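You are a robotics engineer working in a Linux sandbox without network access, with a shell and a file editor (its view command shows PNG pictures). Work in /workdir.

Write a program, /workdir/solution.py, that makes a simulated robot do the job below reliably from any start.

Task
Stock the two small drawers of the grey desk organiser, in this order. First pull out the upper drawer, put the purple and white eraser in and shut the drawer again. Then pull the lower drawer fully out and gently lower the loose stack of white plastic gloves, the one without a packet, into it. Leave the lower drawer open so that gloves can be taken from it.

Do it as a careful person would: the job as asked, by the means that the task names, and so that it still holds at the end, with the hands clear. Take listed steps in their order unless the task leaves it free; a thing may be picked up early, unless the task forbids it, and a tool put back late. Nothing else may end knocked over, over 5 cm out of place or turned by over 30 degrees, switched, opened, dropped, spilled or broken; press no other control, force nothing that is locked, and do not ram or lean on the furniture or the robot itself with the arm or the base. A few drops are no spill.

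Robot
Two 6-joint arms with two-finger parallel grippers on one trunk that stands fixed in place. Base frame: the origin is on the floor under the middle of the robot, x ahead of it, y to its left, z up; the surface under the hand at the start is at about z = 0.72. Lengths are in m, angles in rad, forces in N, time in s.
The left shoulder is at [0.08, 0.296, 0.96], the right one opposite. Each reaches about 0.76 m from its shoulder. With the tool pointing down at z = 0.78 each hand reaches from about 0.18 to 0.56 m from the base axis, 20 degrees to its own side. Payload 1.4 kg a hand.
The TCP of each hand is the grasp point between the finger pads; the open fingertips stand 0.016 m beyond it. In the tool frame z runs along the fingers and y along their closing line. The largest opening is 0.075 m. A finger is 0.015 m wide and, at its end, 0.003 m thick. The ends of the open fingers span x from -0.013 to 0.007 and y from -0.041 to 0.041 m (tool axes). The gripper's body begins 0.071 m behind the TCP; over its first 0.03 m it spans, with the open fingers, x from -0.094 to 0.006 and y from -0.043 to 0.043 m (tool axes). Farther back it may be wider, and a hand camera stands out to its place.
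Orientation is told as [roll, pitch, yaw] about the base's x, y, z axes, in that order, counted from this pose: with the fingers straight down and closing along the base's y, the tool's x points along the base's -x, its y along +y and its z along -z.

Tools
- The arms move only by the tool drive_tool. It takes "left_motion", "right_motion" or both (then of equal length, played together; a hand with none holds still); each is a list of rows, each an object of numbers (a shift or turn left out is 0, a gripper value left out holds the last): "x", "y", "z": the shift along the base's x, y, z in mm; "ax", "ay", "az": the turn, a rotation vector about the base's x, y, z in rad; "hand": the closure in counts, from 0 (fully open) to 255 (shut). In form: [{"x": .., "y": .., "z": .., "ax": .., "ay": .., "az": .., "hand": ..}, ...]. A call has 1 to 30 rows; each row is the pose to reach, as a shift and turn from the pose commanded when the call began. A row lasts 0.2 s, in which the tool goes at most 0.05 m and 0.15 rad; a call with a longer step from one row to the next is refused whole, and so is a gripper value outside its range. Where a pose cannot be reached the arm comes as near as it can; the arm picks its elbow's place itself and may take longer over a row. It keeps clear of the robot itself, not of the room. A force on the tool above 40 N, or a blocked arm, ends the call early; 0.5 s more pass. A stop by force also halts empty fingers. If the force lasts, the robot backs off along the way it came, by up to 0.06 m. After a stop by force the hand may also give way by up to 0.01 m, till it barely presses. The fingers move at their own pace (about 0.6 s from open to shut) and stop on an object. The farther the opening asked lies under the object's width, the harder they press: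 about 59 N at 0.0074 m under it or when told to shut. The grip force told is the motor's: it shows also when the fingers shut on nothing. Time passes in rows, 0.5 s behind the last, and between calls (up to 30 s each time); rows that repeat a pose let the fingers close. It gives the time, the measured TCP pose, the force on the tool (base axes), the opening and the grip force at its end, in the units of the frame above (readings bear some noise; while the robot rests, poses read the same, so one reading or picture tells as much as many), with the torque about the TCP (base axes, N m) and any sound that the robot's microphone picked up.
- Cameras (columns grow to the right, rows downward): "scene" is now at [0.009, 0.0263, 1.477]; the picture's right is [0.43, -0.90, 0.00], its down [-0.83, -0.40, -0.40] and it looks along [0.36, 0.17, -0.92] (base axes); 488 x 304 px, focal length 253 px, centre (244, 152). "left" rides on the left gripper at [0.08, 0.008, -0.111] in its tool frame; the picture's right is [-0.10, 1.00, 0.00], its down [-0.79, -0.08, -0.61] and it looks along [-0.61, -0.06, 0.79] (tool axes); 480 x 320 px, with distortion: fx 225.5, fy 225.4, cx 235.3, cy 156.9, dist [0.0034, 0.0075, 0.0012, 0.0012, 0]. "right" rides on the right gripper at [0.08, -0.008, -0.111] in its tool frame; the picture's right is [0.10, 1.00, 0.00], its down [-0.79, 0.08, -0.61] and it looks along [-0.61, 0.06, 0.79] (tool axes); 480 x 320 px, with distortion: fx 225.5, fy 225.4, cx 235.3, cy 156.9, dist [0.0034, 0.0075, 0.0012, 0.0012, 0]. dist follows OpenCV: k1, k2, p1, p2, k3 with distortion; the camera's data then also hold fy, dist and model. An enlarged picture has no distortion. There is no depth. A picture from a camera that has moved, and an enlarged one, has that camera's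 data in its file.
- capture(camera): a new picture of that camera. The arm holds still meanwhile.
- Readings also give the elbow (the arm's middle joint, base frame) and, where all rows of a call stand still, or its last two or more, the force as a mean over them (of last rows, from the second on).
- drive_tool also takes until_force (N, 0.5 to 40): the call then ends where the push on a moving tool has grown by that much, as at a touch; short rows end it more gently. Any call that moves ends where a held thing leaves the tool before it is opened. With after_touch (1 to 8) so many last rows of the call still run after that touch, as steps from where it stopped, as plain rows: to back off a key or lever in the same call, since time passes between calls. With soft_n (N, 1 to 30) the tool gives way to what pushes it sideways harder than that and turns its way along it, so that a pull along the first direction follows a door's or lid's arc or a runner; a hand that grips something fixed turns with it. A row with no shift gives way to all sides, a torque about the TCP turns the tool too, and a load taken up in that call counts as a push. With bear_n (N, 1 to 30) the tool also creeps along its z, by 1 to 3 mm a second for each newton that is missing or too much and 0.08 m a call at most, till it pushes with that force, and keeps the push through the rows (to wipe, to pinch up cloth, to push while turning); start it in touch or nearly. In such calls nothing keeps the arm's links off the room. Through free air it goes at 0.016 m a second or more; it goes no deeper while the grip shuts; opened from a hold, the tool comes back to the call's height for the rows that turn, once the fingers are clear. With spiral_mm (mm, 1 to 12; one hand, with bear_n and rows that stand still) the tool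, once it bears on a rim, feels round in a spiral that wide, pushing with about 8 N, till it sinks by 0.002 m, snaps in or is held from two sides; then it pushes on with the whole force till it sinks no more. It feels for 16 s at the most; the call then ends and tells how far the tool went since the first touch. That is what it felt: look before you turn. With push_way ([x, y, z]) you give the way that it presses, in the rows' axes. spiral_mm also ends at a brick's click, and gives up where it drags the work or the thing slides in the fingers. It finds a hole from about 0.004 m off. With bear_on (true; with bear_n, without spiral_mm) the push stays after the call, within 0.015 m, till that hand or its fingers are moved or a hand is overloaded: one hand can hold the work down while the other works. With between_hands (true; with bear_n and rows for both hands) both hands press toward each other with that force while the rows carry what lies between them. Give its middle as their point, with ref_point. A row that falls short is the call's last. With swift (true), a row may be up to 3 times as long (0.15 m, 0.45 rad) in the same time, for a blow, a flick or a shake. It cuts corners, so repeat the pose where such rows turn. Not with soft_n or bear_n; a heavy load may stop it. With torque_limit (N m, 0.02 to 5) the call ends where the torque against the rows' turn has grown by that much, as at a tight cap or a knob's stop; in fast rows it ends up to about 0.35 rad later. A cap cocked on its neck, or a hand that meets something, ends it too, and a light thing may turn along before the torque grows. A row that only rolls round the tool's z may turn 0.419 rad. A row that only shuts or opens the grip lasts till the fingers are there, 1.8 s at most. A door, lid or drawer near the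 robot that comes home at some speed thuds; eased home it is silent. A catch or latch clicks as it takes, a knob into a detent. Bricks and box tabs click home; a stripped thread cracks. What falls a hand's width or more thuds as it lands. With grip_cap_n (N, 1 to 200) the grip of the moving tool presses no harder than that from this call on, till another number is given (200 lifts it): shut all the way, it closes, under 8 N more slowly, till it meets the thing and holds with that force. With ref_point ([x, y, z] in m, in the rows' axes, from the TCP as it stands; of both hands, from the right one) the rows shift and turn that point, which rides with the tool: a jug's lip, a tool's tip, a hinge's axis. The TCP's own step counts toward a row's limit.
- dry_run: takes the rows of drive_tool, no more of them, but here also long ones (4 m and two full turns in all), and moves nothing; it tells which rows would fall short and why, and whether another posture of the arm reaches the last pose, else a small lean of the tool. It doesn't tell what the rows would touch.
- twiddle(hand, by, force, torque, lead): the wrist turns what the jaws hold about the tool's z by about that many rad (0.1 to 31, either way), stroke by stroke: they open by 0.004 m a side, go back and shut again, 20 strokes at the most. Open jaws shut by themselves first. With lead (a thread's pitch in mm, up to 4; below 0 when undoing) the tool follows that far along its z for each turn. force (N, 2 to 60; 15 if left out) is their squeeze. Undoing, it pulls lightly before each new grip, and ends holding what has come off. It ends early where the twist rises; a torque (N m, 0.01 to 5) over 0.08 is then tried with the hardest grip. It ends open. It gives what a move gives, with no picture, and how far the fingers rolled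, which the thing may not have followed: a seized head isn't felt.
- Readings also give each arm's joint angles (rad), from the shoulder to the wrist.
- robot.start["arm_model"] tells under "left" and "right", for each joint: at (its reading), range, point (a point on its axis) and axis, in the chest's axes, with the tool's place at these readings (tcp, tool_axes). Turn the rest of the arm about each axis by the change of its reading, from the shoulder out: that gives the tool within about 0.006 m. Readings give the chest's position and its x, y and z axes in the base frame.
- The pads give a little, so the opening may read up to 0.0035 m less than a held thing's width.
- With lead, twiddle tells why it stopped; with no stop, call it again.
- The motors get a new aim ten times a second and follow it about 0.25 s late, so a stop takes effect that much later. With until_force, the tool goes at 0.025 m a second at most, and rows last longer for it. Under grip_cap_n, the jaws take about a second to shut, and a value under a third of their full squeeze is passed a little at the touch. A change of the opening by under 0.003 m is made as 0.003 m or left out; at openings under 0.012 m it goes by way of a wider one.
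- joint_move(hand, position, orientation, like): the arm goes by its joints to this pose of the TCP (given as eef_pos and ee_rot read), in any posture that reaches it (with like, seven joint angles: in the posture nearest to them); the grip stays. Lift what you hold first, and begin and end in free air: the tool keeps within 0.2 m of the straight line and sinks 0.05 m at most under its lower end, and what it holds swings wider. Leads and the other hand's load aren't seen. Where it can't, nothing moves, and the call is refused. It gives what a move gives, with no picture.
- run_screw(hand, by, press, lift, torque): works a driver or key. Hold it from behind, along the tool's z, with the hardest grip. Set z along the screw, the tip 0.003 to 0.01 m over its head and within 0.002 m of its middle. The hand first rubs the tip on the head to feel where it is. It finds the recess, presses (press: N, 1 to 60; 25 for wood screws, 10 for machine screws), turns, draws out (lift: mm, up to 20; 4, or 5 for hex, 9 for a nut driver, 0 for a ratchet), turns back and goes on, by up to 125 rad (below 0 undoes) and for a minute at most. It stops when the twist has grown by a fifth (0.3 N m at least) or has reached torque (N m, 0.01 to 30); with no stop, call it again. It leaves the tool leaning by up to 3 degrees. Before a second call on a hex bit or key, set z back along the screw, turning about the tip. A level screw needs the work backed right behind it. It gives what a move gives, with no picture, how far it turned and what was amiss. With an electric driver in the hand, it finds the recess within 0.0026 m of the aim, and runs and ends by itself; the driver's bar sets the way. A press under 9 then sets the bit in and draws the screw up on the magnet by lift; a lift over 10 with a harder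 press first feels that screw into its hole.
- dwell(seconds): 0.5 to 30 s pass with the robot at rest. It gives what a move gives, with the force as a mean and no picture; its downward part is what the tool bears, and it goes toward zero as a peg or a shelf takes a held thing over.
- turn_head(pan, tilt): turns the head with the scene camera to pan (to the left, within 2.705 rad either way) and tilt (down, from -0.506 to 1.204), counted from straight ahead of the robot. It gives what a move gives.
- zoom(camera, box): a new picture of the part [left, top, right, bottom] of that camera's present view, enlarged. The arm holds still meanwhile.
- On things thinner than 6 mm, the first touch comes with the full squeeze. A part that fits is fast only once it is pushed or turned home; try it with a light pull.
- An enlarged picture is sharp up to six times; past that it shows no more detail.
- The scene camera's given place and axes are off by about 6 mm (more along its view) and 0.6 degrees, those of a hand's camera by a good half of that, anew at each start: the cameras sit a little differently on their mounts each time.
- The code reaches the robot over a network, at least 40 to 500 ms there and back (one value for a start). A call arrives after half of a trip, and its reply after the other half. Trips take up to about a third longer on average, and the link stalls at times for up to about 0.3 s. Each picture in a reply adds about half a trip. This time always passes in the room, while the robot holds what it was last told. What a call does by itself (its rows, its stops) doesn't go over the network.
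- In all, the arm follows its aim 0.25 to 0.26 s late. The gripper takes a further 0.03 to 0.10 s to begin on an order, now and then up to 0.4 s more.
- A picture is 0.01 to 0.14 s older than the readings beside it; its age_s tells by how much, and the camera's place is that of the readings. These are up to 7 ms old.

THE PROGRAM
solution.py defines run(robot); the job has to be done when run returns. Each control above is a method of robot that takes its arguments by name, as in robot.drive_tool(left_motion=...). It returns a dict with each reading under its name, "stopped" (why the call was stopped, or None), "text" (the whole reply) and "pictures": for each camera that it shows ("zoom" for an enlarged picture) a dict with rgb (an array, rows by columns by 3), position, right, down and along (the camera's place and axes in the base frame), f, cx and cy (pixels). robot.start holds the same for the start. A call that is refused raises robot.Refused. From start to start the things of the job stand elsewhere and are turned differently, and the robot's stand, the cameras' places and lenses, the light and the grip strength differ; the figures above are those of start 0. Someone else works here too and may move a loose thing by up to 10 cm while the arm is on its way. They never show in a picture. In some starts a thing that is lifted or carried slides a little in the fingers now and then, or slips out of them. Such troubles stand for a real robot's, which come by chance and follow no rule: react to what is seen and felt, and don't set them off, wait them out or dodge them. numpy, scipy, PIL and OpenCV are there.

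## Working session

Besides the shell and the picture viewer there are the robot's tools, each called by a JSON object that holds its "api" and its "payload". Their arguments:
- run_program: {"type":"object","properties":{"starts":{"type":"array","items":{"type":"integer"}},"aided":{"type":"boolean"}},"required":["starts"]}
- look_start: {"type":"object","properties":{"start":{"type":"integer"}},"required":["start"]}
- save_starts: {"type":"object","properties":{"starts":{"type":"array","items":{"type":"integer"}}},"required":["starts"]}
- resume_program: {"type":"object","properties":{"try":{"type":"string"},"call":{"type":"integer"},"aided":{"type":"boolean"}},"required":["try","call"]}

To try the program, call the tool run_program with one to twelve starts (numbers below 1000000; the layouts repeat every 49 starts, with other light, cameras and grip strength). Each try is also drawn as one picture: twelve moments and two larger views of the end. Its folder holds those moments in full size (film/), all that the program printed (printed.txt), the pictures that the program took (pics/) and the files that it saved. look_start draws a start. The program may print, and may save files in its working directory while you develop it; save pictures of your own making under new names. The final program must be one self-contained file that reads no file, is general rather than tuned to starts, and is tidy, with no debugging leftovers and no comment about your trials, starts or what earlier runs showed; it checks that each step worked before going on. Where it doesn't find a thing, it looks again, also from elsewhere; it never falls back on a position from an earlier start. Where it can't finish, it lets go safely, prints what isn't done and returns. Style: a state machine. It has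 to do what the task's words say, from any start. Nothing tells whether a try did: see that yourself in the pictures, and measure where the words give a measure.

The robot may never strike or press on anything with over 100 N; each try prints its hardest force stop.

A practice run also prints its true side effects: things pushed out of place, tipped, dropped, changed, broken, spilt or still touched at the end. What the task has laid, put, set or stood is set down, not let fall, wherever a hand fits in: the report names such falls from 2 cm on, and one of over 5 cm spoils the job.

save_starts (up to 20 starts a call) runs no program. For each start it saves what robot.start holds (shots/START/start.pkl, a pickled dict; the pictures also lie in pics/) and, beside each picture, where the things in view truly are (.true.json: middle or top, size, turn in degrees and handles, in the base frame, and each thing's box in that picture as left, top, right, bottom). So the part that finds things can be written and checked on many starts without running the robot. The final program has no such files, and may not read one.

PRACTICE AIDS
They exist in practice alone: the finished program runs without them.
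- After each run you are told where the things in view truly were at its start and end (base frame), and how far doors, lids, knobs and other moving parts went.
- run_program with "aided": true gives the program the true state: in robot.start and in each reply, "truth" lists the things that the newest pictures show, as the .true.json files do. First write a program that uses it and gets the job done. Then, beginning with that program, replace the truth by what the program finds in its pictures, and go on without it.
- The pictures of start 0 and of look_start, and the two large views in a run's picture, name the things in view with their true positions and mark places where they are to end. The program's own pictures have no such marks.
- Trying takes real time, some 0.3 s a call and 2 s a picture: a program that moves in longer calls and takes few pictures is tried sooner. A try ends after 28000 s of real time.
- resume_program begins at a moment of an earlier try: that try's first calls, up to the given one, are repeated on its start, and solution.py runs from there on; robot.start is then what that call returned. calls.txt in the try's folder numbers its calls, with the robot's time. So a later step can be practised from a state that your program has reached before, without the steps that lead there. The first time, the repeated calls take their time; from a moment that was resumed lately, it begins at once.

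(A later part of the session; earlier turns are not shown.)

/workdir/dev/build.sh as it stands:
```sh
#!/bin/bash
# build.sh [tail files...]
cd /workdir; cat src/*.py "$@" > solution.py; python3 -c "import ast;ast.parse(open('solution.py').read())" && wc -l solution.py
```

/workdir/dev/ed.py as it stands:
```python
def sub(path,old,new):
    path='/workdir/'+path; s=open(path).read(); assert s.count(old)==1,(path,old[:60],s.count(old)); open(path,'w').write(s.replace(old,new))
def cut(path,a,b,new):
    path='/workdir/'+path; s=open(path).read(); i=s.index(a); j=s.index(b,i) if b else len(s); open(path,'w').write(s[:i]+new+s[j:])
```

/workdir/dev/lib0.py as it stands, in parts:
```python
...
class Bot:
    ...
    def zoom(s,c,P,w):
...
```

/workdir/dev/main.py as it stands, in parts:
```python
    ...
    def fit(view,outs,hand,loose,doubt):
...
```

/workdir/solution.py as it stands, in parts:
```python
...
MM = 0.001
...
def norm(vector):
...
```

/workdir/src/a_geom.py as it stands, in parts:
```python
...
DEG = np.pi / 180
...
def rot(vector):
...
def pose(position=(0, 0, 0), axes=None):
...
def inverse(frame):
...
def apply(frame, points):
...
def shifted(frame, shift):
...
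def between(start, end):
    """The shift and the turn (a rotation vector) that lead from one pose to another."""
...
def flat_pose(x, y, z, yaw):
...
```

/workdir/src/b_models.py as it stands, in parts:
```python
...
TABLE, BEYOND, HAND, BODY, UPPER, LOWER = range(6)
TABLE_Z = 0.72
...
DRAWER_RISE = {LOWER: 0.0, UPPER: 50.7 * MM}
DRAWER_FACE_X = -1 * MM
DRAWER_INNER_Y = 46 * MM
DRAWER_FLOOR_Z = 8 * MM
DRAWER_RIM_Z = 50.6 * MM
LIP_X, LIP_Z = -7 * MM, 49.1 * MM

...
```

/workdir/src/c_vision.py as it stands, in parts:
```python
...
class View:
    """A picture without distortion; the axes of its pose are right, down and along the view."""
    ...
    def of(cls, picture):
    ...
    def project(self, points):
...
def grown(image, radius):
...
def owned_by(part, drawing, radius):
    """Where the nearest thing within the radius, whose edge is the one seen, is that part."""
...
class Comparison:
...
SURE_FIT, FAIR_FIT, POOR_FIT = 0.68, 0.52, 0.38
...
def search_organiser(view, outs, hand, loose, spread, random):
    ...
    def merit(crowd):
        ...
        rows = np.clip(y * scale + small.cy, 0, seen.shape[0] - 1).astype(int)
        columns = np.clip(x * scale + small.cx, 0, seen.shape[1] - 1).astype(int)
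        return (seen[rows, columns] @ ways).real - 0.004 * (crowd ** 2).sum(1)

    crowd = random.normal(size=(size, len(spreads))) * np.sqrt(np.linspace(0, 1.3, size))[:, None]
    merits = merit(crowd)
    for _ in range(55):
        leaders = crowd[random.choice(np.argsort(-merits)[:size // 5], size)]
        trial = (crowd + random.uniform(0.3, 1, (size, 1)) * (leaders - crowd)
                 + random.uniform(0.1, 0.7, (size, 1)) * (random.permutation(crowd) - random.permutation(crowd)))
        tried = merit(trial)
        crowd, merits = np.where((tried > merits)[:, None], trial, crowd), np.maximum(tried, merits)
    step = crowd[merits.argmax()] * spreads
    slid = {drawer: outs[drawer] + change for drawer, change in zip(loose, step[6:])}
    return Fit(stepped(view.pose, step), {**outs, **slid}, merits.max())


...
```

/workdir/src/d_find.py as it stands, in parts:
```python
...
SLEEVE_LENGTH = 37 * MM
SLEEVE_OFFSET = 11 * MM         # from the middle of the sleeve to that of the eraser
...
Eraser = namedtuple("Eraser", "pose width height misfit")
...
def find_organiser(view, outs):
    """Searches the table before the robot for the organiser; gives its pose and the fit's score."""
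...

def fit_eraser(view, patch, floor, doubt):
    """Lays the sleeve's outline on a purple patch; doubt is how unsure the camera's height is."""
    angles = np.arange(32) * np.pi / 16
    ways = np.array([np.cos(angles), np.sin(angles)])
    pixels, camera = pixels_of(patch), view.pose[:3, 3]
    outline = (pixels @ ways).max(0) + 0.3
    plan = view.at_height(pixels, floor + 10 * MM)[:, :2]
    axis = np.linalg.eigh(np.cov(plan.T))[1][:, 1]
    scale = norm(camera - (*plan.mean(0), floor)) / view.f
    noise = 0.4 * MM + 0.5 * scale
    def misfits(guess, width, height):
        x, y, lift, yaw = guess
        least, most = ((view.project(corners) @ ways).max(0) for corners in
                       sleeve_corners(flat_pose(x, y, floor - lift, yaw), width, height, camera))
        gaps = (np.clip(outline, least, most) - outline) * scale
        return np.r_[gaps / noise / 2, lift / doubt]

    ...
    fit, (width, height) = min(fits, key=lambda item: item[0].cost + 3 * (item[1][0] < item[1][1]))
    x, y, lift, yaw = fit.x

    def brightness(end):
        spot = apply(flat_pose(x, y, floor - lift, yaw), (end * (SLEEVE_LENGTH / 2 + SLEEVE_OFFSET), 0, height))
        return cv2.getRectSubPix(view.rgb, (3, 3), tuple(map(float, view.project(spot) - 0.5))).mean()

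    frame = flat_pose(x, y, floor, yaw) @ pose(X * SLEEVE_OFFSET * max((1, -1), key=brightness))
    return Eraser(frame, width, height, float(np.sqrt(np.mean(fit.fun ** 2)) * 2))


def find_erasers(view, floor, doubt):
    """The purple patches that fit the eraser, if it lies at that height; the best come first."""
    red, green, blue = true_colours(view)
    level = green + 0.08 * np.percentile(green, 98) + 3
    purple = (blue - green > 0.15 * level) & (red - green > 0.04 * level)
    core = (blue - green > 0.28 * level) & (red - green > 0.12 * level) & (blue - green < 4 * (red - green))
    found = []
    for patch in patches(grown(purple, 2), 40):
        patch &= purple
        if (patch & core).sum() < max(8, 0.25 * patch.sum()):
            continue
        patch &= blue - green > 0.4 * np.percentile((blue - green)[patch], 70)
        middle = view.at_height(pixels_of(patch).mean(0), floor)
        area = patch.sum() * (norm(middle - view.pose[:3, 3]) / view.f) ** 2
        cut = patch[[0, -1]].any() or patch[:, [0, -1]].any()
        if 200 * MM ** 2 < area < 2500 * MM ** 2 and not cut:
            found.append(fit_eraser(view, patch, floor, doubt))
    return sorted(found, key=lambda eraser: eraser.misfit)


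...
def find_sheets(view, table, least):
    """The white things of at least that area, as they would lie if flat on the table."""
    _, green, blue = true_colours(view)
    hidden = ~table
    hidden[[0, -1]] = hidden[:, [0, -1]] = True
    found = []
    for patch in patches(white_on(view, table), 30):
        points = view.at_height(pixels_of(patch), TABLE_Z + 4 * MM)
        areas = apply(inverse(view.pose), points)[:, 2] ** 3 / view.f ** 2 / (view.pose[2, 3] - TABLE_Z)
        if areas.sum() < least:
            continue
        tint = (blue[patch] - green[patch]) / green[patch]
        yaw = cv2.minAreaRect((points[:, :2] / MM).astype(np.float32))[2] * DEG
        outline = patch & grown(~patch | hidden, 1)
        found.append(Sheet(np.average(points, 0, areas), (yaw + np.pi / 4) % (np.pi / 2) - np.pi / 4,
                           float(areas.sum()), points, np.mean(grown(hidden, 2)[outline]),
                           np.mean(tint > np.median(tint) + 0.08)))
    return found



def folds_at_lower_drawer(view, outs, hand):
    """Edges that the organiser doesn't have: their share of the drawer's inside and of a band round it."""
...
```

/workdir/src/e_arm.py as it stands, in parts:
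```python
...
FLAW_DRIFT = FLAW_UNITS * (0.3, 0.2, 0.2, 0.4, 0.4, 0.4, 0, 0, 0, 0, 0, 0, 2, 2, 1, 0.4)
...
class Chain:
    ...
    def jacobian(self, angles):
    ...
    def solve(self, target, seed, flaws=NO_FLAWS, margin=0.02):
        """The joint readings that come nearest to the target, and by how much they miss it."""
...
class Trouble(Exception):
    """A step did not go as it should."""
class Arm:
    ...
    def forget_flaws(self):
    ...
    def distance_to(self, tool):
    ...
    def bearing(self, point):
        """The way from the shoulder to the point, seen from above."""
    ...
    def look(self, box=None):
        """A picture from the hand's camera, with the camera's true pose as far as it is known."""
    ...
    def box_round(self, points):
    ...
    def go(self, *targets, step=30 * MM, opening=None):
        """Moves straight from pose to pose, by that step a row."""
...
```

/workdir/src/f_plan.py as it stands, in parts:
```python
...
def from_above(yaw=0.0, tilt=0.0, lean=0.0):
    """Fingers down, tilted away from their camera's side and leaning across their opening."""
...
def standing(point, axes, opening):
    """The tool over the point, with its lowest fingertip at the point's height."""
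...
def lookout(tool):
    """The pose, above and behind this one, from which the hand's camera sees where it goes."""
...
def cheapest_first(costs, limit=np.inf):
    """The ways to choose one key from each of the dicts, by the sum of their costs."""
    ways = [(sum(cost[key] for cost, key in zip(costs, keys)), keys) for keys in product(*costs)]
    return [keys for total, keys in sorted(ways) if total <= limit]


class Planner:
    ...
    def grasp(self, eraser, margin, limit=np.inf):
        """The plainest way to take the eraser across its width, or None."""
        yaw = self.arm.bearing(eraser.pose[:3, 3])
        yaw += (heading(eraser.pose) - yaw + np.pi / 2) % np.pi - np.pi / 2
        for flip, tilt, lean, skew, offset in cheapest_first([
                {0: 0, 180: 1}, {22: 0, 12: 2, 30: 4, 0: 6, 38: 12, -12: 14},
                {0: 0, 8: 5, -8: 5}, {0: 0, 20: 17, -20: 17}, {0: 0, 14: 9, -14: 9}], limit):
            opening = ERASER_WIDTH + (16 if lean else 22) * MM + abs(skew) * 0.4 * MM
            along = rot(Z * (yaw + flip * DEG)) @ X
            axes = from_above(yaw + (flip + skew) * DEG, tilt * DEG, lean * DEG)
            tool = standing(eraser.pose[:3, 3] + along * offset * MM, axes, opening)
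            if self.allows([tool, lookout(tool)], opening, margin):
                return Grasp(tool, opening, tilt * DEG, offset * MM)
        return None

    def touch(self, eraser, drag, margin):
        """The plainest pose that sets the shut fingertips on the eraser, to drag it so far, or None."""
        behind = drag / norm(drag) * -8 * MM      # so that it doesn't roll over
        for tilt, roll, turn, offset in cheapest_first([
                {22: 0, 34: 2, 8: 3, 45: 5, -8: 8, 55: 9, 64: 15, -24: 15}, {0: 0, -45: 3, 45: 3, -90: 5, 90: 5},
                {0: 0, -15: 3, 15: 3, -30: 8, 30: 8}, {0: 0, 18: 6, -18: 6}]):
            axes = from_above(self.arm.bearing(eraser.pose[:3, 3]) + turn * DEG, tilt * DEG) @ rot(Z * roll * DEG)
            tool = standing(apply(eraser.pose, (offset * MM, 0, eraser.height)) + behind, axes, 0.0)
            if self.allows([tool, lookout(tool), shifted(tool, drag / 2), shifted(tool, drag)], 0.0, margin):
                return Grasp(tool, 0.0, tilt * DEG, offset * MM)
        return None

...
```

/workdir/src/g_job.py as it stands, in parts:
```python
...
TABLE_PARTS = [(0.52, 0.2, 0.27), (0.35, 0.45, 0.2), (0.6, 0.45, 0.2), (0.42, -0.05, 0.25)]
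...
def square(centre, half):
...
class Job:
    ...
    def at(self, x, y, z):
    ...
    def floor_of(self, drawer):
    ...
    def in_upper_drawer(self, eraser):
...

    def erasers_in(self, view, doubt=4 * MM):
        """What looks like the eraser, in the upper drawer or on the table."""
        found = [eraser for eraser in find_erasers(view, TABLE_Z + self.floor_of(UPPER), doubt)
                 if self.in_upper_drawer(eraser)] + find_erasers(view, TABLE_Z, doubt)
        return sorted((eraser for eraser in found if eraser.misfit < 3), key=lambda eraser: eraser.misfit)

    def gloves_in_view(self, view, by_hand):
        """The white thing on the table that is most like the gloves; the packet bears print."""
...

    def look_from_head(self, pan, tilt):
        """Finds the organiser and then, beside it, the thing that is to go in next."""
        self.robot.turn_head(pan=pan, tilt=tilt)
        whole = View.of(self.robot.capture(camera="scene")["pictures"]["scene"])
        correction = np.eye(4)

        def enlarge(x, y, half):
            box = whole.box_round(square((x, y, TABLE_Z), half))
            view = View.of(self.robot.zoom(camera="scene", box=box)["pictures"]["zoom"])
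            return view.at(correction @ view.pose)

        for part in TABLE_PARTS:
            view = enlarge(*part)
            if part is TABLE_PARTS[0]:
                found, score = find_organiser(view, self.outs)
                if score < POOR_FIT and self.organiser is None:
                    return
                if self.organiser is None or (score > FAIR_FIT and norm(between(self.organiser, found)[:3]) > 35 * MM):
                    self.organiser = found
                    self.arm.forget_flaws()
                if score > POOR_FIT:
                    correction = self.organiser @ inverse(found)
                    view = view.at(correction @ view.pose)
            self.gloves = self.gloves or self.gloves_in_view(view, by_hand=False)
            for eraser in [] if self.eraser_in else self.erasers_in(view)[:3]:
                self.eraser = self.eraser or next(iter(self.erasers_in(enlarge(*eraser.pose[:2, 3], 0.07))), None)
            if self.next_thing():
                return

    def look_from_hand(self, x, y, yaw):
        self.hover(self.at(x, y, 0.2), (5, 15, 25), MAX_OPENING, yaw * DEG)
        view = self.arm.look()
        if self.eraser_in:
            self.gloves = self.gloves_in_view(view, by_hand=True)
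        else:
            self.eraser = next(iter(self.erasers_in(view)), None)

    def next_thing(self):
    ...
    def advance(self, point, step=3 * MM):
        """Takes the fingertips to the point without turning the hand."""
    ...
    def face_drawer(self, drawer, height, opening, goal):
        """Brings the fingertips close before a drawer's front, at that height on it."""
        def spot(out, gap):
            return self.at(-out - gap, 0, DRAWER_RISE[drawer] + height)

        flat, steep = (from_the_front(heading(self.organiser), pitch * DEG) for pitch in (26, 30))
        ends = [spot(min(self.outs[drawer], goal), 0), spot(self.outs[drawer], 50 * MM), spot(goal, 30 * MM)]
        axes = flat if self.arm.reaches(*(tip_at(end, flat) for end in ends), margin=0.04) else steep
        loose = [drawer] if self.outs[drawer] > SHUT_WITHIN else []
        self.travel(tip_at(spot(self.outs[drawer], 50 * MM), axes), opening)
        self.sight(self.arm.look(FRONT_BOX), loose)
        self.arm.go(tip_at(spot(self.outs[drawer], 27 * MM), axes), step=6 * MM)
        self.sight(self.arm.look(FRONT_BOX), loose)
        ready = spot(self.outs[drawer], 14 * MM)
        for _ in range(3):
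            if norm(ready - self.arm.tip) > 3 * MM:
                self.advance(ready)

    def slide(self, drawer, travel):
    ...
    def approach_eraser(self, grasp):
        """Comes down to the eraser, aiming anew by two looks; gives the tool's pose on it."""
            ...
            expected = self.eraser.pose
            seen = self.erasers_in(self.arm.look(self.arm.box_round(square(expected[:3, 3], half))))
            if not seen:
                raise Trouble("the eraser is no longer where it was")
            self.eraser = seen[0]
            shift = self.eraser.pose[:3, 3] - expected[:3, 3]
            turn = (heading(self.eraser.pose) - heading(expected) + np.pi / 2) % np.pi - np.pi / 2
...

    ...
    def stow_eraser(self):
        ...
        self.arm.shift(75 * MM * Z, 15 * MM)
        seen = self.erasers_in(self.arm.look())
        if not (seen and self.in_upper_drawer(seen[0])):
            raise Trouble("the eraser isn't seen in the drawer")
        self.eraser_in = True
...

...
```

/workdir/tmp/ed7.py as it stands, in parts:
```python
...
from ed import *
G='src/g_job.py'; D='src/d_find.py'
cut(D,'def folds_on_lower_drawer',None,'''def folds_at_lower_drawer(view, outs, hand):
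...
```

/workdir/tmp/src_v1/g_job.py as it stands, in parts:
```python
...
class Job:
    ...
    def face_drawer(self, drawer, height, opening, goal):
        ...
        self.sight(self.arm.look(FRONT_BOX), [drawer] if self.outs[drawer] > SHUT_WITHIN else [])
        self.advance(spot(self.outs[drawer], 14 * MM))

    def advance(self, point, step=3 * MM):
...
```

```bash
cd /workdir && python3 - <<'E'
import sys; sys.path.insert(0,'dev')
from ed import *
sub('src/g_job.py','''        ready = spot(self.outs[drawer], 14 * MM)
        for _ in range(3):
            if norm(ready - self.arm.tip) > 3 * MM:
                self.advance(ready)
''','''        self.advance(spot(self.outs[drawer], 14 * MM))
''')
sub('src/d_find.py','    return found\n\n\n\ndef folds','    return found\n\n\ndef folds')
E
dev/build.sh; awk 'length>110{print FILENAME":"FNR": "length": "$0}' src/*.py | cut -c1-190; python3 -m pyflakes solution.py 2>&1 | head -3; python3 - <<'E'
import ast,re,collections
s=open('/workdir/solution.py').read(); t=ast.parse(s)
names=set()
for n in ast.walk(t):
    if isinstance(n,(ast.FunctionDef,ast.ClassDef)): names.add(n.name)
    elif isinstance(n,ast.Name) and isinstance(n.ctx,ast.Store): names.add(n.id)
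    elif isinstance(n,ast.Attribute) and isinstance(n.ctx,ast.Store): names.add(n.attr)
    elif isinstance(n,ast.alias): names.add(n.asname or n.name)
    elif isinstance(n,ast.arg): names.add(n.arg)
c=collections.Counter(re.findall(r'\w+',s)); print([n for n in names if c[n]==1])
print(re.findall(r'.{20}\n{4,}',s))
E
```

```text
1615 solution.py
src/c_vision.py:193: 113:             slides = [slide * owned_by(drawer, drawing, match.radius)[match.pixels][:, None] for drawer in loose]
src/c_vision.py:212: 112:     power = np.abs(drawn) ** 2 * ~(covered | grown(drawing.part == BEYOND, 4) | ~grown(drawing.part >= BODY, 4))
src/c_vision.py:235: 113:                  + random.uniform(0.1, 0.7, (size, 1)) * (random.permutation(crowd) - random.permutation(crowd)))
src/d_find.py:93: 112:         spot = apply(flat_pose(x, y, floor - lift, yaw), (end * (SLEEVE_LENGTH / 2 + SLEEVE_OFFSET), 0, height))
src/d_find.py:157: 117:     return [np.sum(steepness[part] > least) / max(part.sum(), 500) for part, least in ((inside, 0.04), (band, 0.06))]
src/e_arm.py:15: 112:     return np.linalg.solve(jacobian.T @ jacobian + (1e-6 + 0.3 * error @ error) * np.eye(6), jacobian.T @ error)
src/e_arm.py:134: 113:         prior = self.covariance + np.diag(FLAW_DRIFT ** 2) * min(1, 0.15 + norm(self.angles - self.corrected_at))
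src/f_plan.py:95: 113:                 {22: 0, 34: 2, 8: 3, 45: 5, -8: 8, 55: 9, 64: 15, -24: 15}, {0: 0, -45: 3, 45: 3, -90: 5, 90: 5},
src/f_plan.py:97: 114:             axes = from_above(self.arm.bearing(eraser.pose[:3, 3]) + turn * DEG, tilt * DEG) @ rot(Z * roll * DEG)
src/f_plan.py:127: 112:             tool = standing(apply(ways, (x * MM, y * MM, 0)), from_above(yaw + turn * DEG, tilt * DEG), opening)
src/g_job.py:102: 117:         if fit.score < POOR_FIT or self.arm.distance_to(tool) > (12 if fit.score > FAIR_FIT else 4) * self.arm.doubt:
src/g_job.py:155: 119:                 if self.organiser is None or (score > FAIR_FIT and norm(between(self.organiser, found)[:3]) > 35 * MM):
src/g_job.py:163: 114:                 self.eraser = self.eraser or next(iter(self.erasers_in(enlarge(*eraser.pose[:2, 3], 0.07))), None)
src/g_job.py:475: 111:         self.arm.go(lookout(grasp.tool), shifted(grasp.tool, 18 * MM * Z), step=15 * MM, opening=grasp.opening)
python3.13: No module named pyflakes
['shut_upper', 'open_lower', 'survey', 'fetch_eraser', 'drag_eraser', 'check_gloves', 'retake_gloves', 'stow_gloves', 'open_upper', 'DRAWER_FACE_X', 'LIP_X', 'fetch_gloves', 'stow_eraser', 'prepare', 'recover', 'move_eraser']
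[]
```

```bash
cd /workdir && python3 - <<'E'
import sys; sys.path.insert(0,'dev')
from ed import *
sub('src/b_models.py','DRAWER_FACE_X = -1 * MM\n','')
sub('src/b_models.py','LIP_X, LIP_Z = -7 * MM, 49.1 * MM','LIP_Z = 49.1 * MM')
sub('src/c_vision.py','''            slides = [slide * owned_by(drawer, drawing, match.radius)[match.pixels][:, None] for drawer in loose]
''','''            slides = [slide * owned_by(drawer, drawing, match.radius)[match.pixels][:, None]
                      for drawer in loose]
''')
sub('src/c_vision.py','''    power = np.abs(drawn) ** 2 * ~(covered | grown(drawing.part == BEYOND, 4) | ~grown(drawing.part >= BODY, 4))
''','''    usable = grown(drawing.part >= BODY, 4) & ~grown(drawing.part == BEYOND, 4) & ~covered
    power = np.abs(drawn) ** 2 * usable
''')
sub('src/c_vision.py','''        trial = (crowd + random.uniform(0.3, 1, (size, 1)) * (leaders - crowd)
                 + random.uniform(0.1, 0.7, (size, 1)) * (random.permutation(crowd) - random.permutation(crowd)))
        tried = merit(trial)
        crowd, merits = np.where((tried > merits)[:, None], trial, crowd), np.maximum(tried, merits)
''','''        pull, stir = random.uniform(0.3, 1, (size, 1)), random.uniform(0.1, 0.7, (size, 1))
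        scatter = random.permutation(crowd) - random.permutation(crowd)
        offspring = crowd + pull * (leaders - crowd) + stir * scatter
        theirs = merit(offspring)
        crowd, merits = np.where((theirs > merits)[:, None], offspring, crowd), np.maximum(theirs, merits)
''')
cut('src/d_find.py','    def brightness(end):','    return Eraser(frame','''    def brightness(end):
        spot = (end * (SLEEVE_LENGTH / 2 + SLEEVE_OFFSET), 0, height)
        pixel = view.project(apply(flat_pose(x, y, floor - lift, yaw), spot))
        return cv2.getRectSubPix(view.rgb, (3, 3), tuple(map(float, pixel - 0.5))).mean()

    frame = flat_pose(x, y, floor, yaw) @ pose(X * SLEEVE_OFFSET * max((1, -1), key=brightness))
''')
sub('src/d_find.py','''    return [np.sum(steepness[part] > least) / max(part.sum(), 500) for part, least in ((inside, 0.04), (band, 0.06))]
''','''    return [np.sum(steepness[part] > least) / max(part.sum(), 500)
            for part, least in ((inside, 0.04), (band, 0.06))]
''')
sub('src/e_arm.py','''    return np.linalg.solve(jacobian.T @ jacobian + (1e-6 + 0.3 * error @ error) * np.eye(6), jacobian.T @ error)
''','''    damping = (1e-6 + 0.3 * error @ error) * np.eye(6)
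    return np.linalg.solve(jacobian.T @ jacobian + damping, jacobian.T @ error)
''')
sub('src/e_arm.py','''        prior = self.covariance + np.diag(FLAW_DRIFT ** 2) * min(1, 0.15 + norm(self.angles - self.corrected_at))
''','''        drift = min(1, 0.15 + norm(self.angles - self.corrected_at))
        prior = self.covariance + np.diag(FLAW_DRIFT ** 2) * drift
''')
sub('src/f_plan.py','''                {22: 0, 34: 2, 8: 3, 45: 5, -8: 8, 55: 9, 64: 15, -24: 15}, {0: 0, -45: 3, 45: 3, -90: 5, 90: 5},
                {0: 0, -15: 3, 15: 3, -30: 8, 30: 8}, {0: 0, 18: 6, -18: 6}]):
            axes = from_above(self.arm.bearing(eraser.pose[:3, 3]) + turn * DEG, tilt * DEG) @ rot(Z * roll * DEG)
''','''                {22: 0, 34: 2, 8: 3, 45: 5, -8: 8, 55: 9, 64: 15, -24: 15},
                {0: 0, -45: 3, 45: 3, -90: 5, 90: 5}, {0: 0, -15: 3, 15: 3, -30: 8, 30: 8},
                {0: 0, 18: 6, -18: 6}]):
            axes = from_above(yaw + turn * DEG, tilt * DEG) @ rot(Z * roll * DEG)
''')
sub('src/f_plan.py','''        behind = drag / norm(drag)''','''        yaw = self.arm.bearing(eraser.pose[:3, 3])
        behind = drag / norm(drag)''')
sub('src/f_plan.py','''            tool = standing(apply(ways, (x * MM, y * MM, 0)), from_above(yaw + turn * DEG, tilt * DEG), opening)
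''','''            axes = from_above(yaw + turn * DEG, tilt * DEG)
            tool = standing(apply(ways, (x * MM, y * MM, 0)), axes, opening)
''')
sub('src/f_plan.py','''    """The ways to choose one key from each of the dicts, by the sum of their costs."""''','''    """The ways to choose one key from each of the dicts, which map choices to costs; cheap ones first."""''')
sub('src/g_job.py','''        if fit.score < POOR_FIT or self.arm.distance_to(tool) > (12 if fit.score > FAIR_FIT else 4) * self.arm.doubt:
''','''        credible = (12 if fit.score > FAIR_FIT else 4) * self.arm.doubt
        if fit.score < POOR_FIT or self.arm.distance_to(tool) > credible:
''')
cut('src/g_job.py','    def look_from_head(','    def look_from_hand','''    def place_organiser(self, view):
        """Finds the organiser from the head; gives the move that fits the head's views to its known place."""
        found, score = find_organiser(view, self.outs)
        if score < POOR_FIT:
            return np.eye(4)
        if self.organiser is None or (score > FAIR_FIT and norm(between(self.organiser, found)[:3]) > 35 * MM):
            self.organiser = found
            self.arm.forget_flaws()
        return self.organiser @ inverse(found)

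    def look_from_head(self, pan, tilt):
        """Finds the organiser and then, beside it, the thing that is to go in next."""
        def enlarge(x, y, half):
            box = whole.box_round(square((x, y, TABLE_Z), half))
            return View.of(self.robot.zoom(camera="scene", box=box)["pictures"]["zoom"])

        def corrected(view):
            return view.at(correction @ view.pose)

        self.robot.turn_head(pan=pan, tilt=tilt)
        whole = View.of(self.robot.capture(camera="scene")["pictures"]["scene"])
        first = enlarge(*TABLE_PARTS[0])
        correction = self.place_organiser(first)
        if self.organiser is None:
            return
        for part in TABLE_PARTS:
            view = corrected(first if part is TABLE_PARTS[0] else enlarge(*part))
            self.gloves = self.gloves or self.gloves_in_view(view, by_hand=False)
            for likely in [] if self.eraser_in else self.erasers_in(view)[:3]:
                self.eraser = self.eraser or self.eraser_in_view(corrected(enlarge(*likely.pose[:2, 3], 0.07)))
            if self.next_thing():
                return

''')
sub('src/g_job.py','''            self.eraser = next(iter(self.erasers_in(view)), None)
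''','''            self.eraser = self.eraser_in_view(view)
''')
sub('src/g_job.py','''    def erasers_in(self, view, doubt=4 * MM):
        """What looks like the eraser, in the upper drawer or on the table."""
        found = [eraser for eraser in find_erasers(view, TABLE_Z + self.floor_of(UPPER), doubt)
                 if self.in_upper_drawer(eraser)] + find_erasers(view, TABLE_Z, doubt)
        return sorted((eraser for eraser in found if eraser.misfit < 3), key=lambda eraser: eraser.misfit)
''','''    def erasers_in(self, view):
        """What looks like the eraser, in the upper drawer or on the table; the likeliest comes first."""
        found = [eraser for eraser in find_erasers(view, TABLE_Z + self.floor_of(UPPER))
                 if self.in_upper_drawer(eraser)] + find_erasers(view, TABLE_Z)
        return sorted((eraser for eraser in found if eraser.misfit < 3), key=lambda eraser: eraser.misfit)

    def eraser_in_view(self, view):
        return next(iter(self.erasers_in(view)), None)
''')
sub('src/g_job.py','''            seen = self.erasers_in(self.arm.look(self.arm.box_round(square(expected[:3, 3], half))))
            if not seen:
                raise Trouble("the eraser is no longer where it was")
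            self.eraser = seen[0]
''','''            self.eraser = self.eraser_in_view(self.arm.look(self.arm.box_round(square(expected[:3, 3], half))))
            if self.eraser is None:
                raise Trouble("the eraser is no longer where it was")
''')
sub('src/g_job.py','''        seen = self.erasers_in(self.arm.look())
        if not (seen and self.in_upper_drawer(seen[0])):
''','''        seen = self.eraser_in_view(self.arm.look())
        if seen is None or not self.in_upper_drawer(seen):
''')
sub('src/g_job.py','''        self.arm.go(lookout(grasp.tool), shifted(grasp.tool, 18 * MM * Z), step=15 * MM, opening=grasp.opening)
''','''        self.arm.go(lookout(grasp.tool), shifted(grasp.tool, 18 * MM * Z),
                    step=15 * MM, opening=grasp.opening)
''')
sub('src/d_find.py','''def fit_eraser(view, patch, floor, doubt):
    """Lays the sleeve's outline on a purple patch; doubt is how unsure the camera's height is."""''','''def fit_eraser(view, patch, floor):
    """Lays the sleeve's outline on a purple patch; the camera may be a little higher than it seems."""''')
sub('src/d_find.py','lift / doubt]','lift / (4 * MM)]')
sub('src/d_find.py','def find_erasers(view, floor, doubt):','def find_erasers(view, floor):')
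sub('src/d_find.py','fit_eraser(view, patch, floor, doubt))','fit_eraser(view, patch, floor))')
sub('src/d_find.py','''; the best come first."""
    red''','''."""
    red''')
sub('src/d_find.py','    return sorted(found, key=lambda eraser: eraser.misfit)\n','    return found\n')
E
grep -n "doubt" src/d_find.py src/g_job.py; dev/build.sh dev/rec.py dev/main.py; awk 'length>110{print FILENAME":"FNR": "length}' src/*.py
```

```text
src/g_job.py:100:        fit = locate_organiser(local, self.outs, self.hand_in_view(), loose, self.arm.doubt)
src/g_job.py:102:        credible = (12 if fit.score > FAIR_FIT else 4) * self.arm.doubt
1711 solution.py
src/g_job.py:147: 111
src/g_job.py:171: 111
src/g_job.py:367: 111
```

{"api": "run_program", "payload": {"starts": [96,97,98,99,100,101,102,103,104,105,107,126]}}

```text
start 96: the program ran to its end; ended at 225 s after 94 calls; force stops 0; side effects: none; picture: runs/025_start96/film.png
truly, at the start (base frame, m): upper organiser drawer middle [0.695, 0.188, 0.789], slid to 0.0 (shut 0.0, open 0.145); eraser middle [0.487, 0.376, 0.726], turned -23.0 degrees; upper drawer top [0.696, 0.188, 0.778], turned -90.0 degrees; lower organiser drawer middle [0.695, 0.188, 0.739], slid to 0.0 (shut 0.0, open 0.145); loose stack of plastic gloves middle [0.453, -0.021, 0.723], its own corners [[0.386, -0.078, 0.722], [0.519, -0.08, 0.723], [0.509, 0.059, 0.723], [0.378, 0.039, 0.722]], 100% lying open; pen middle [0.638, -0.415, 0.725], turned -84.0 degrees; pen middle [0.668, -0.41, 0.725], turned -94.0 degrees; marker pen middle [0.703, -0.42, 0.729], turned -87.0 degrees; glue stick middle [0.75, -0.372, 0.768], turned -70.0 degrees
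truly, at the end (base frame, m): upper organiser drawer middle [0.697, 0.191, 0.789], slid to 0.0001 (shut 0.0, open 0.145); eraser middle [0.671, 0.189, 0.786], turned -3.0 degrees; lower organiser drawer middle [0.552, 0.197, 0.739], slid to 0.145 (shut 0.0, open 0.145); loose stack of plastic gloves middle [0.543, 0.196, 0.74], its own corners [[0.476, 0.159, 0.731], [0.593, 0.151, 0.753], [0.581, 0.215, 0.731], [0.5, 0.209, 0.731]], 76% lying open; lower drawer top [0.553, 0.197, 0.728], turned -93.0 degrees; packet of large gloves middle [0.561, 0.592, 0.723], its own corners [[0.447, 0.5, 0.721], [0.563, 0.505, 0.72], [0.563, 0.68, 0.72], [0.449, 0.684, 0.726]], 75% lying open
truly, parts that move: upper organiser drawer slides from 0 (shut) to 145 (open) mm: 0 at the start, 0 to 139.5 on the way, 0.1 at the end; lower organiser drawer slides from 0 (shut) to 145 (open) mm: 0 at the start, 0 to 145 on the way, 145 at the end
Done: the eraser is in the shut upper drawer and the gloves are in the open lower one.

start 97: the program ran to its end; ended at 215 s after 90 calls; force stops 0; side effects: none; picture: runs/025_start97/film.png
truly, at the start (base frame, m): upper organiser drawer middle [0.695, 0.238, 0.789], slid to 0.0 (shut 0.0, open 0.145); eraser middle [0.489, 0.376, 0.726], turned 24.0 degrees; lower organiser drawer middle [0.695, 0.238, 0.739], slid to 0.0 (shut 0.0, open 0.145); loose stack of plastic gloves middle [0.453, 0.029, 0.723], its own corners [[0.386, -0.028, 0.722], [0.519, -0.03, 0.723], [0.509, 0.109, 0.723], [0.378, 0.089, 0.722]], 100% lying open; lower drawer top [0.696, 0.238, 0.728], turned -90.0 degrees; pen middle [0.638, -0.365, 0.725], turned -84.0 degrees; pen middle [0.668, -0.36, 0.725], turned -94.0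 degrees; marker pen middle [0.703, -0.37, 0.729], turned -87.0 degrees; glue stick middle [0.75, -0.322, 0.768], turned -70.0 degrees; antiseptic tube middle [0.8, -0.405, 0.776], turned -120.0 degrees
truly, at the end (base frame, m): upper organiser drawer middle [0.696, 0.24, 0.789], slid to 0.0 (shut 0.0, open 0.145); eraser middle [0.671, 0.239, 0.786], turned -2.0 degrees; lower organiser drawer middle [0.551, 0.244, 0.739], slid to 0.145 (shut 0.0, open 0.145); loose stack of plastic gloves middle [0.542, 0.244, 0.74], its own corners [[0.478, 0.203, 0.731], [0.601, 0.198, 0.736], [0.586, 0.265, 0.731], [0.487, 0.29, 0.732]], 80% lying open; lower drawer top [0.552, 0.244, 0.728], turned -92.0 degrees
truly, parts that move: upper organiser drawer slides from 0 (shut) to 145 (open) mm: 0 at the start, 0 to 141.5 on the way, 0 at the end; lower organiser drawer slides from 0 (shut) to 145 (open) mm: 0 at the start, 0 to 145 on the way, 145 at the end
Done: the eraser is in the shut upper drawer and the gloves are in the open lower one.

start 98: the program ran to its end; ended at 196 s after 88 calls; force stops 0; side effects: none; picture: runs/025_start98/film.png
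truly, at the start (base frame, m): upper organiser drawer middle [0.645, 0.188, 0.789], slid to 0.0 (shut 0.0, open 0.145); eraser middle [0.382, 0.304, 0.726], turned 136.0 degrees; lower organiser drawer middle [0.645, 0.188, 0.739], slid to 0.0 (shut 0.0, open 0.145); loose stack of plastic gloves middle [0.403, -0.021, 0.723], its own corners [[0.336, -0.078, 0.722], [0.468, -0.081, 0.723], [0.459, 0.059, 0.723], [0.328, 0.039, 0.722]], 100% lying open; desk organiser middle [0.65, 0.1, 0.776], turned -90.0 degrees
truly, at the end (base frame, m): upper organiser drawer middle [0.644, 0.19, 0.789], slid to 0.0 (shut 0.0, open 0.145); eraser middle [0.623, 0.191, 0.786], turned 178.0 degrees; lower organiser drawer middle [0.499, 0.193, 0.739], slid to 0.145 (shut 0.0, open 0.145); loose stack of plastic gloves middle [0.489, 0.194, 0.741], its own corners [[0.445, 0.149, 0.739], [0.536, 0.147, 0.731], [0.528, 0.237, 0.731], [0.429, 0.239, 0.731]], 77% lying open; lower drawer top [0.5, 0.193, 0.728], turned -91.0 degrees; packet of large gloves middle [0.511, 0.592, 0.723], its own corners [[0.398, 0.499, 0.721], [0.513, 0.505, 0.72], [0.513, 0.68, 0.72], [0.399, 0.684, 0.726]], 75% lying open
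truly, parts that move: upper organiser drawer slides from 0 (shut) to 145 (open) mm: 0 at the start, 0 to 141.1 on the way, 0 at the end; lower organiser drawer slides from 0 (shut) to 145 (open) mm: 0 at the start, 0 to 145 on the way, 145 at the end
Done: the eraser is in the shut upper drawer and the gloves are in the open lower one.

start 99: the program ran to its end; ended at 221 s after 93 calls; force stops 0; side effects: none; picture: runs/025_start99/film.png
truly, at the start (base frame, m): upper organiser drawer middle [0.645, 0.188, 0.789], slid to 0.0 (shut 0.0, open 0.145); eraser middle [0.441, 0.406, 0.726], turned 25.0 degrees; lower organiser drawer middle [0.645, 0.188, 0.739], slid to 0.0 (shut 0.0, open 0.145); loose stack of plastic gloves middle [0.403, -0.021, 0.723], its own corners [[0.336, -0.078, 0.722], [0.469, -0.08, 0.723], [0.459, 0.059, 0.723], [0.328, 0.039, 0.722]], 100% lying open; lower drawer top [0.646, 0.188, 0.728], turned -90.0 degrees; pen middle [0.588, -0.415, 0.725], turned -84.0 degrees; pen middle [0.618, -0.41, 0.725], turned -94.0 degrees; marker pen middle [0.653, -0.42, 0.729], turned -87.0 degrees; glue stick middle [0.7, -0.372, 0.768], turned -70.0 degrees; antiseptic tube middle [0.75, -0.455, 0.776], turned -120.0 degrees; lid middle [0.81, -0.445, 0.81], turned -130.0 degrees
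truly, at the end (base frame, m): upper organiser drawer middle [0.643, 0.189, 0.789], slid to 0.0 (shut 0.0, open 0.145); eraser middle [0.621, 0.19, 0.786], turned -1.0 degrees; lower organiser drawer middle [0.498, 0.192, 0.739], slid to 0.145 (shut 0.0, open 0.145); loose stack of plastic gloves middle [0.489, 0.191, 0.743], its own corners [[0.435, 0.148, 0.731], [0.538, 0.147, 0.731], [0.538, 0.232, 0.731], [0.433, 0.237, 0.754]], 74% lying open; lower drawer top [0.499, 0.192, 0.728], turned -91.0 degrees; packet of large gloves middle [0.511, 0.592, 0.723], its own corners [[0.397, 0.5, 0.721], [0.513, 0.505, 0.72], [0.513, 0.68, 0.72], [0.399, 0.684, 0.726]], 75% lying open
truly, parts that move: upper organiser drawer slides from 0 (shut) to 145 (open) mm: 0 at the start, 0 to 140.1 on the way, 0 at the end; lower organiser drawer slides from 0 (shut) to 145 (open) mm: 0 at the start, 0 to 145 on the way, 145 at the end
Done: the eraser is in the shut upper drawer and the gloves are in the open lower one.

start 100: the program ran to its end; ended at 206 s after 90 calls; force stops 0; side effects: none; picture: runs/025_start100/film.png
truly, at the start (base frame, m): upper organiser drawer middle [0.695, 0.188, 0.789], slid to 0.0 (shut 0.0, open 0.145); eraser middle [0.454, 0.311, 0.726], turned 24.0 degrees; lower organiser drawer middle [0.695, 0.188, 0.739], slid to 0.0 (shut 0.0, open 0.145); loose stack of plastic gloves middle [0.453, -0.021, 0.723], its own corners [[0.386, -0.078, 0.722], [0.519, -0.08, 0.723], [0.509, 0.059, 0.723], [0.378, 0.039, 0.722]], 100% lying open
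truly, at the end (base frame, m): upper organiser drawer middle [0.693, 0.191, 0.789], slid to 0.0001 (shut 0.0, open 0.145); eraser middle [0.668, 0.19, 0.786], turned -2.0 degrees; lower organiser drawer middle [0.549, 0.195, 0.739], slid to 0.145 (shut 0.0, open 0.145); loose stack of plastic gloves middle [0.538, 0.192, 0.74], its own corners [[0.473, 0.203, 0.731], [0.58, 0.15, 0.753], [0.582, 0.239, 0.731], [0.476, 0.242, 0.731]], 80% lying open; lower drawer top [0.55, 0.195, 0.728], turned -92.0 degrees; packet of large gloves middle [0.561, 0.592, 0.723], its own corners [[0.447, 0.5, 0.721], [0.563, 0.505, 0.72], [0.563, 0.68, 0.72], [0.449, 0.684, 0.726]], 75% lying open
truly, parts that move: upper organiser drawer slides from 0 (shut) to 145 (open) mm: 0 at the start, 0 to 139.5 on the way, 0.1 at the end; lower organiser drawer slides from 0 (shut) to 145 (open) mm: 0 at the start, 0 to 145 on the way, 145 at the end
Done: the eraser is in the shut upper drawer and the gloves are in the open lower one.

start 101: the program ran to its end; ended at 203 s after 88 calls; force stops 0; side effects: none; picture: runs/025_start101/film.png
truly, at the start (base frame, m): upper organiser drawer middle [0.695, 0.238, 0.789], slid to 0.0 (shut 0.0, open 0.145); eraser middle [0.489, 0.5, 0.726], turned -8.0 degrees; lower organiser drawer middle [0.695, 0.238, 0.739], slid to 0.0 (shut 0.0, open 0.145); loose stack of plastic gloves middle [0.453, 0.029, 0.723], its own corners [[0.386, -0.028, 0.722], [0.519, -0.03, 0.723], [0.509, 0.109, 0.723], [0.378, 0.089, 0.722]], 100% lying open; lower drawer top [0.696, 0.238, 0.728], turned -90.0 degrees; pen middle [0.638, -0.365, 0.725], turned -84.0 degrees; pen middle [0.668, -0.36, 0.725], turned -94.0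 degrees; marker pen middle [0.703, -0.37, 0.729], turned -87.0 degrees; glue stick middle [0.75, -0.322, 0.768], turned -70.0 degrees; antiseptic tube middle [0.8, -0.405, 0.776], turned -120.0 degrees
truly, at the end (base frame, m): upper organiser drawer middle [0.694, 0.24, 0.789], slid to 0.0 (shut 0.0, open 0.145); eraser middle [0.666, 0.239, 0.786], turned 0.0 degrees; lower organiser drawer middle [0.549, 0.242, 0.739], slid to 0.145 (shut 0.0, open 0.145); loose stack of plastic gloves middle [0.54, 0.241, 0.74], its own corners [[0.48, 0.198, 0.731], [0.591, 0.197, 0.744], [0.58, 0.286, 0.733], [0.482, 0.287, 0.731]], 78% lying open; lower drawer top [0.55, 0.242, 0.728], turned -91.0 degrees
truly, parts that move: upper organiser drawer slides from 0 (shut) to 145 (open) mm: 0 at the start, 0 to 140.1 on the way, 0 at the end; lower organiser drawer slides from 0 (shut) to 145 (open) mm: 0 at the start, 0 to 145 on the way, 145 at the end
Done: the eraser is in the shut upper drawer and the gloves are in the open lower one.

start 102: the program ran to its end; ended at 200 s after 90 calls; force stops 0; side effects: none; picture: runs/025_start102/film.png
truly, at the start (base frame, m): upper organiser drawer middle [0.645, 0.238, 0.789], slid to 0.0 (shut 0.0, open 0.145); eraser middle [0.526, 0.51, 0.726], turned 23.0 degrees; lower organiser drawer middle [0.645, 0.238, 0.739], slid to 0.0 (shut 0.0, open 0.145); loose stack of plastic gloves middle [0.403, 0.029, 0.723], its own corners [[0.336, -0.028, 0.722], [0.469, -0.03, 0.723], [0.459, 0.109, 0.723], [0.328, 0.089, 0.722]], 100% lying open; pen middle [0.588, -0.365, 0.725], turned -84.0 degrees; pen middle [0.618, -0.36, 0.725], turned -94.0 degrees; marker pen middle [0.653, -0.37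, 0.729], turned -87.0 degrees; glue stick middle [0.7, -0.322, 0.768], turned -70.0 degrees; antiseptic tube middle [0.75, -0.405, 0.776], turned -120.0 degrees; lid middle [0.81, -0.395, 0.81], turned -130.0 degrees; pill bottle middle [0.81, -0.395, 0.768], turned -130.0 degrees; packet of large gloves middle [0.511, 0.642, 0.723], its own corners [[0.397, 0.55, 0.721], [0.513, 0.555, 0.72], [0.513, 0.73, 0.72], [0.399, 0.734, 0.726]], 75% lying open
truly, at the end (base frame, m): upper organiser drawer middle [0.642, 0.24, 0.789], slid to 0.0002 (shut 0.0, open 0.145); eraser middle [0.616, 0.241, 0.786], turned -2.0 degrees; lower organiser drawer middle [0.498, 0.243, 0.739], slid to 0.145 (shut 0.0, open 0.145); loose stack of plastic gloves middle [0.485, 0.243, 0.741], its own corners [[0.43, 0.2, 0.731], [0.542, 0.198, 0.734], [0.519, 0.287, 0.769], [0.426, 0.289, 0.754]], 83% lying open; lower drawer top [0.499, 0.243, 0.728], turned -91.0 degrees; packet of large gloves middle [0.511, 0.642, 0.723], its own corners [[0.397, 0.55, 0.721], [0.513, 0.555, 0.72], [0.513, 0.73, 0.72], [0.399, 0.734, 0.726]], 75% lying open; pen middle [0.588, -0.365, 0.725], turned -84.0 degrees
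truly, parts that move: upper organiser drawer slides from 0 (shut) to 145 (open) mm: 0 at the start, 0 to 141.5 on the way, 0.2 at the end; lower organiser drawer slides from 0 (shut) to 145 (open) mm: 0 at the start, 0 to 145 on the way, 145 at the end
Done: the eraser is in the shut upper drawer and the gloves are in the open lower one.

start 103: the program ran to its end; ended at 199 s after 90 calls; force stops 0; side effects: none; picture: runs/025_start103/film.png
truly, at the start (base frame, m): upper organiser drawer middle [0.695, 0.188, 0.789], slid to 0.0 (shut 0.0, open 0.145); eraser middle [0.459, 0.4, 0.726], turned -137.0 degrees; lower organiser drawer middle [0.695, 0.188, 0.739], slid to 0.0 (shut 0.0, open 0.145); loose stack of plastic gloves middle [0.453, -0.021, 0.723], its own corners [[0.386, -0.078, 0.722], [0.518, -0.081, 0.723], [0.509, 0.059, 0.723], [0.378, 0.039, 0.722]], 100% lying open
truly, at the end (base frame, m): upper organiser drawer middle [0.695, 0.189, 0.789], slid to 0.0 (shut 0.0, open 0.145); eraser middle [0.671, 0.188, 0.786], turned 179.0 degrees; lower organiser drawer middle [0.55, 0.191, 0.739], slid to 0.145 (shut 0.0, open 0.145); loose stack of plastic gloves middle [0.543, 0.189, 0.74], its own corners [[0.482, 0.147, 0.731], [0.6, 0.146, 0.745], [0.588, 0.21, 0.731], [0.48, 0.236, 0.731]], 78% lying open; lower drawer top [0.551, 0.191, 0.728], turned -91.0 degrees
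truly, parts that move: upper organiser drawer slides from 0 (shut) to 145 (open) mm: 0 at the start, 0 to 140.5 on the way, 0 at the end; lower organiser drawer slides from 0 (shut) to 145 (open) mm: 0 at the start, 0 to 145 on the way, 145 at the end
Done: the eraser is in the shut upper drawer and the gloves are in the open lower one.

start 104: the program ran to its end; ended at 230 s after 92 calls; force stops 0; side effects: none; picture: runs/025_start104/film.png
truly, at the start (base frame, m): upper organiser drawer middle [0.695, 0.238, 0.789], slid to 0.0 (shut 0.0, open 0.145); eraser middle [0.536, 0.391, 0.726], turned 152.0 degrees; lower organiser drawer middle [0.695, 0.238, 0.739], slid to 0.0 (shut 0.0, open 0.145); loose stack of plastic gloves middle [0.453, 0.029, 0.723], its own corners [[0.386, -0.028, 0.722], [0.519, -0.03, 0.723], [0.509, 0.109, 0.723], [0.378, 0.089, 0.722]], 100% lying open; pen middle [0.638, -0.365, 0.725], turned -84.0 degrees; pen middle [0.668, -0.36, 0.725], turned -94.0 degrees; marker pen middle [0.703, -0.37, 0.729], turned -87.0 degrees; glue stick middle [0.75, -0.322, 0.768], turned -70.0 degrees; antiseptic tube middle [0.8, -0.405, 0.776], turned -120.0 degrees
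truly, at the end (base frame, m): upper organiser drawer middle [0.693, 0.24, 0.789], slid to 0.0 (shut 0.0, open 0.145); eraser middle [0.666, 0.238, 0.786], turned 178.0 degrees; lower organiser drawer middle [0.548, 0.243, 0.739], slid to 0.145 (shut 0.0, open 0.145); loose stack of plastic gloves middle [0.537, 0.242, 0.741], its own corners [[0.479, 0.2, 0.731], [0.591, 0.198, 0.733], [0.579, 0.287, 0.732], [0.479, 0.289, 0.731]], 80% lying open; lower drawer top [0.549, 0.243, 0.728], turned -91.0 degrees
truly, parts that move: upper organiser drawer slides from 0 (shut) to 145 (open) mm: 0 at the start, 0 to 141.2 on the way, 0 at the end; lower organiser drawer slides from 0 (shut) to 145 (open) mm: 0 at the start, 0 to 145 on the way, 145 at the end
Done: the eraser is in the shut upper drawer and the gloves are in the open lower one.

start 105: the program ran to its end; ended at 227 s after 107 calls; force stops 0; side effects: none; picture: runs/025_start105/film.png
truly, at the start (base frame, m): upper organiser drawer middle [0.645, 0.138, 0.789], slid to 0.0 (shut 0.0, open 0.145); eraser middle [0.616, 0.443, 0.726], turned 172.0 degrees; lower organiser drawer middle [0.645, 0.138, 0.739], slid to 0.0 (shut 0.0, open 0.145); loose stack of plastic gloves middle [0.403, -0.071, 0.723], its own corners [[0.336, -0.128, 0.722], [0.468, -0.131, 0.723], [0.459, 0.009, 0.723], [0.328, -0.011, 0.722]], 100% lying open
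truly, at the end (base frame, m): upper organiser drawer middle [0.648, 0.14, 0.789], slid to 0.0 (shut 0.0, open 0.145); eraser middle [0.621, 0.142, 0.786], turned 178.0 degrees; lower organiser drawer middle [0.503, 0.145, 0.739], slid to 0.145 (shut 0.0, open 0.145); loose stack of plastic gloves middle [0.491, 0.146, 0.74], its own corners [[0.446, 0.103, 0.743], [0.546, 0.099, 0.74], [0.534, 0.17, 0.731], [0.428, 0.192, 0.731]], 80% lying open; lower drawer top [0.504, 0.145, 0.728], turned -92.0 degrees; packet of large gloves middle [0.511, 0.542, 0.723], its own corners [[0.398, 0.449, 0.721], [0.513, 0.455, 0.72], [0.513, 0.63, 0.72], [0.399, 0.634, 0.726]], 75% lying open
truly, parts that move: upper organiser drawer slides from 0 (shut) to 145 (open) mm: 0 at the start, 0 to 140.3 on the way, 0 at the end; lower organiser drawer slides from 0 (shut) to 145 (open) mm: 0 at the start, 0 to 145 on the way, 145 at the end
Trouble while putting the eraser in: stopped in row 9 (left hand): the held thing left the tool; the commanded pose is now the measured one.
Done: the eraser is in the shut upper drawer and the gloves are in the open lower one.

start 107: the program ran to its end; ended at 273 s after 105 calls; force stops 0; side effects: none; picture: runs/025_start107/film.png
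truly, at the start (base frame, m): upper organiser drawer middle [0.695, 0.138, 0.789], slid to 0.0 (shut 0.0, open 0.145); eraser middle [0.673, 0.246, 0.726], turned -62.0 degrees; lower organiser drawer middle [0.695, 0.138, 0.739], slid to 0.0 (shut 0.0, open 0.145); loose stack of plastic gloves middle [0.453, -0.071, 0.723], its own corners [[0.386, -0.128, 0.722], [0.518, -0.131, 0.723], [0.509, 0.009, 0.723], [0.378, -0.011, 0.722]], 100% lying open
truly, at the end (base frame, m): upper organiser drawer middle [0.697, 0.139, 0.789], slid to 0.0 (shut 0.0, open 0.145); eraser middle [0.674, 0.14, 0.786], turned -3.0 degrees; lower organiser drawer middle [0.552, 0.142, 0.739], slid to 0.145 (shut 0.0, open 0.145); loose stack of plastic gloves middle [0.54, 0.142, 0.741], its own corners [[0.485, 0.118, 0.731], [0.596, 0.096, 0.731], [0.568, 0.177, 0.731], [0.478, 0.176, 0.731]], 77% lying open; lower drawer top [0.553, 0.142, 0.728], turned -91.0 degrees; packet of large gloves middle [0.561, 0.542, 0.723], its own corners [[0.448, 0.449, 0.721], [0.563, 0.455, 0.72], [0.563, 0.63, 0.72], [0.449, 0.634, 0.726]], 75% lying open
truly, parts that move: upper organiser drawer slides from 0 (shut) to 145 (open) mm: 0 at the start, 0 to 141.6 on the way, 0 at the end; lower organiser drawer slides from 0 (shut) to 145 (open) mm: 0 at the start, 0 to 145 on the way, 145 at the end
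Trouble while drawing the eraser nearer: the eraser is no longer where it was.
Done: the eraser is in the shut upper drawer and the gloves are in the open lower one.

start 126: the program ran to its end; ended at 267 s after 110 calls; force stops 0; side effects: none; picture: runs/025_start126/film.png
truly, at the start (base frame, m): upper organiser drawer middle [0.745, 0.138, 0.789], slid to 0.0 (shut 0.0, open 0.145); eraser middle [0.473, 0.118, 0.726], turned 72.0 degrees; lower organiser drawer middle [0.745, 0.138, 0.739], slid to 0.0 (shut 0.0, open 0.145); loose stack of plastic gloves middle [0.503, -0.071, 0.723], its own corners [[0.436, -0.128, 0.722], [0.569, -0.13, 0.723], [0.559, 0.009, 0.723], [0.428, -0.011, 0.722]], 100% lying open
truly, at the end (base frame, m): upper organiser drawer middle [0.747, 0.139, 0.789], slid to 0.0001 (shut 0.0, open 0.145); eraser middle [0.719, 0.139, 0.786], turned 179.0 degrees; lower organiser drawer middle [0.602, 0.142, 0.739], slid to 0.1448 (shut 0.0, open 0.145); loose stack of plastic gloves middle [0.592, 0.141, 0.74], its own corners [[0.544, 0.098, 0.731], [0.659, 0.096, 0.731], [0.592, 0.186, 0.731], [0.52, 0.188, 0.736]], 80% lying open; lower drawer top [0.603, 0.142, 0.728], turned -91.0 degrees
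truly, parts that move: upper organiser drawer slides from 0 (shut) to 145 (open) mm: 0 at the start, 0 to 145 on the way, 0.1 at the end; lower organiser drawer slides from 0 (shut) to 145 (open) mm: 0 at the start, 0 to 145 on the way, 144.8 at the end
Done: the eraser is in the shut upper drawer and the gloves are in the open lower one.
```

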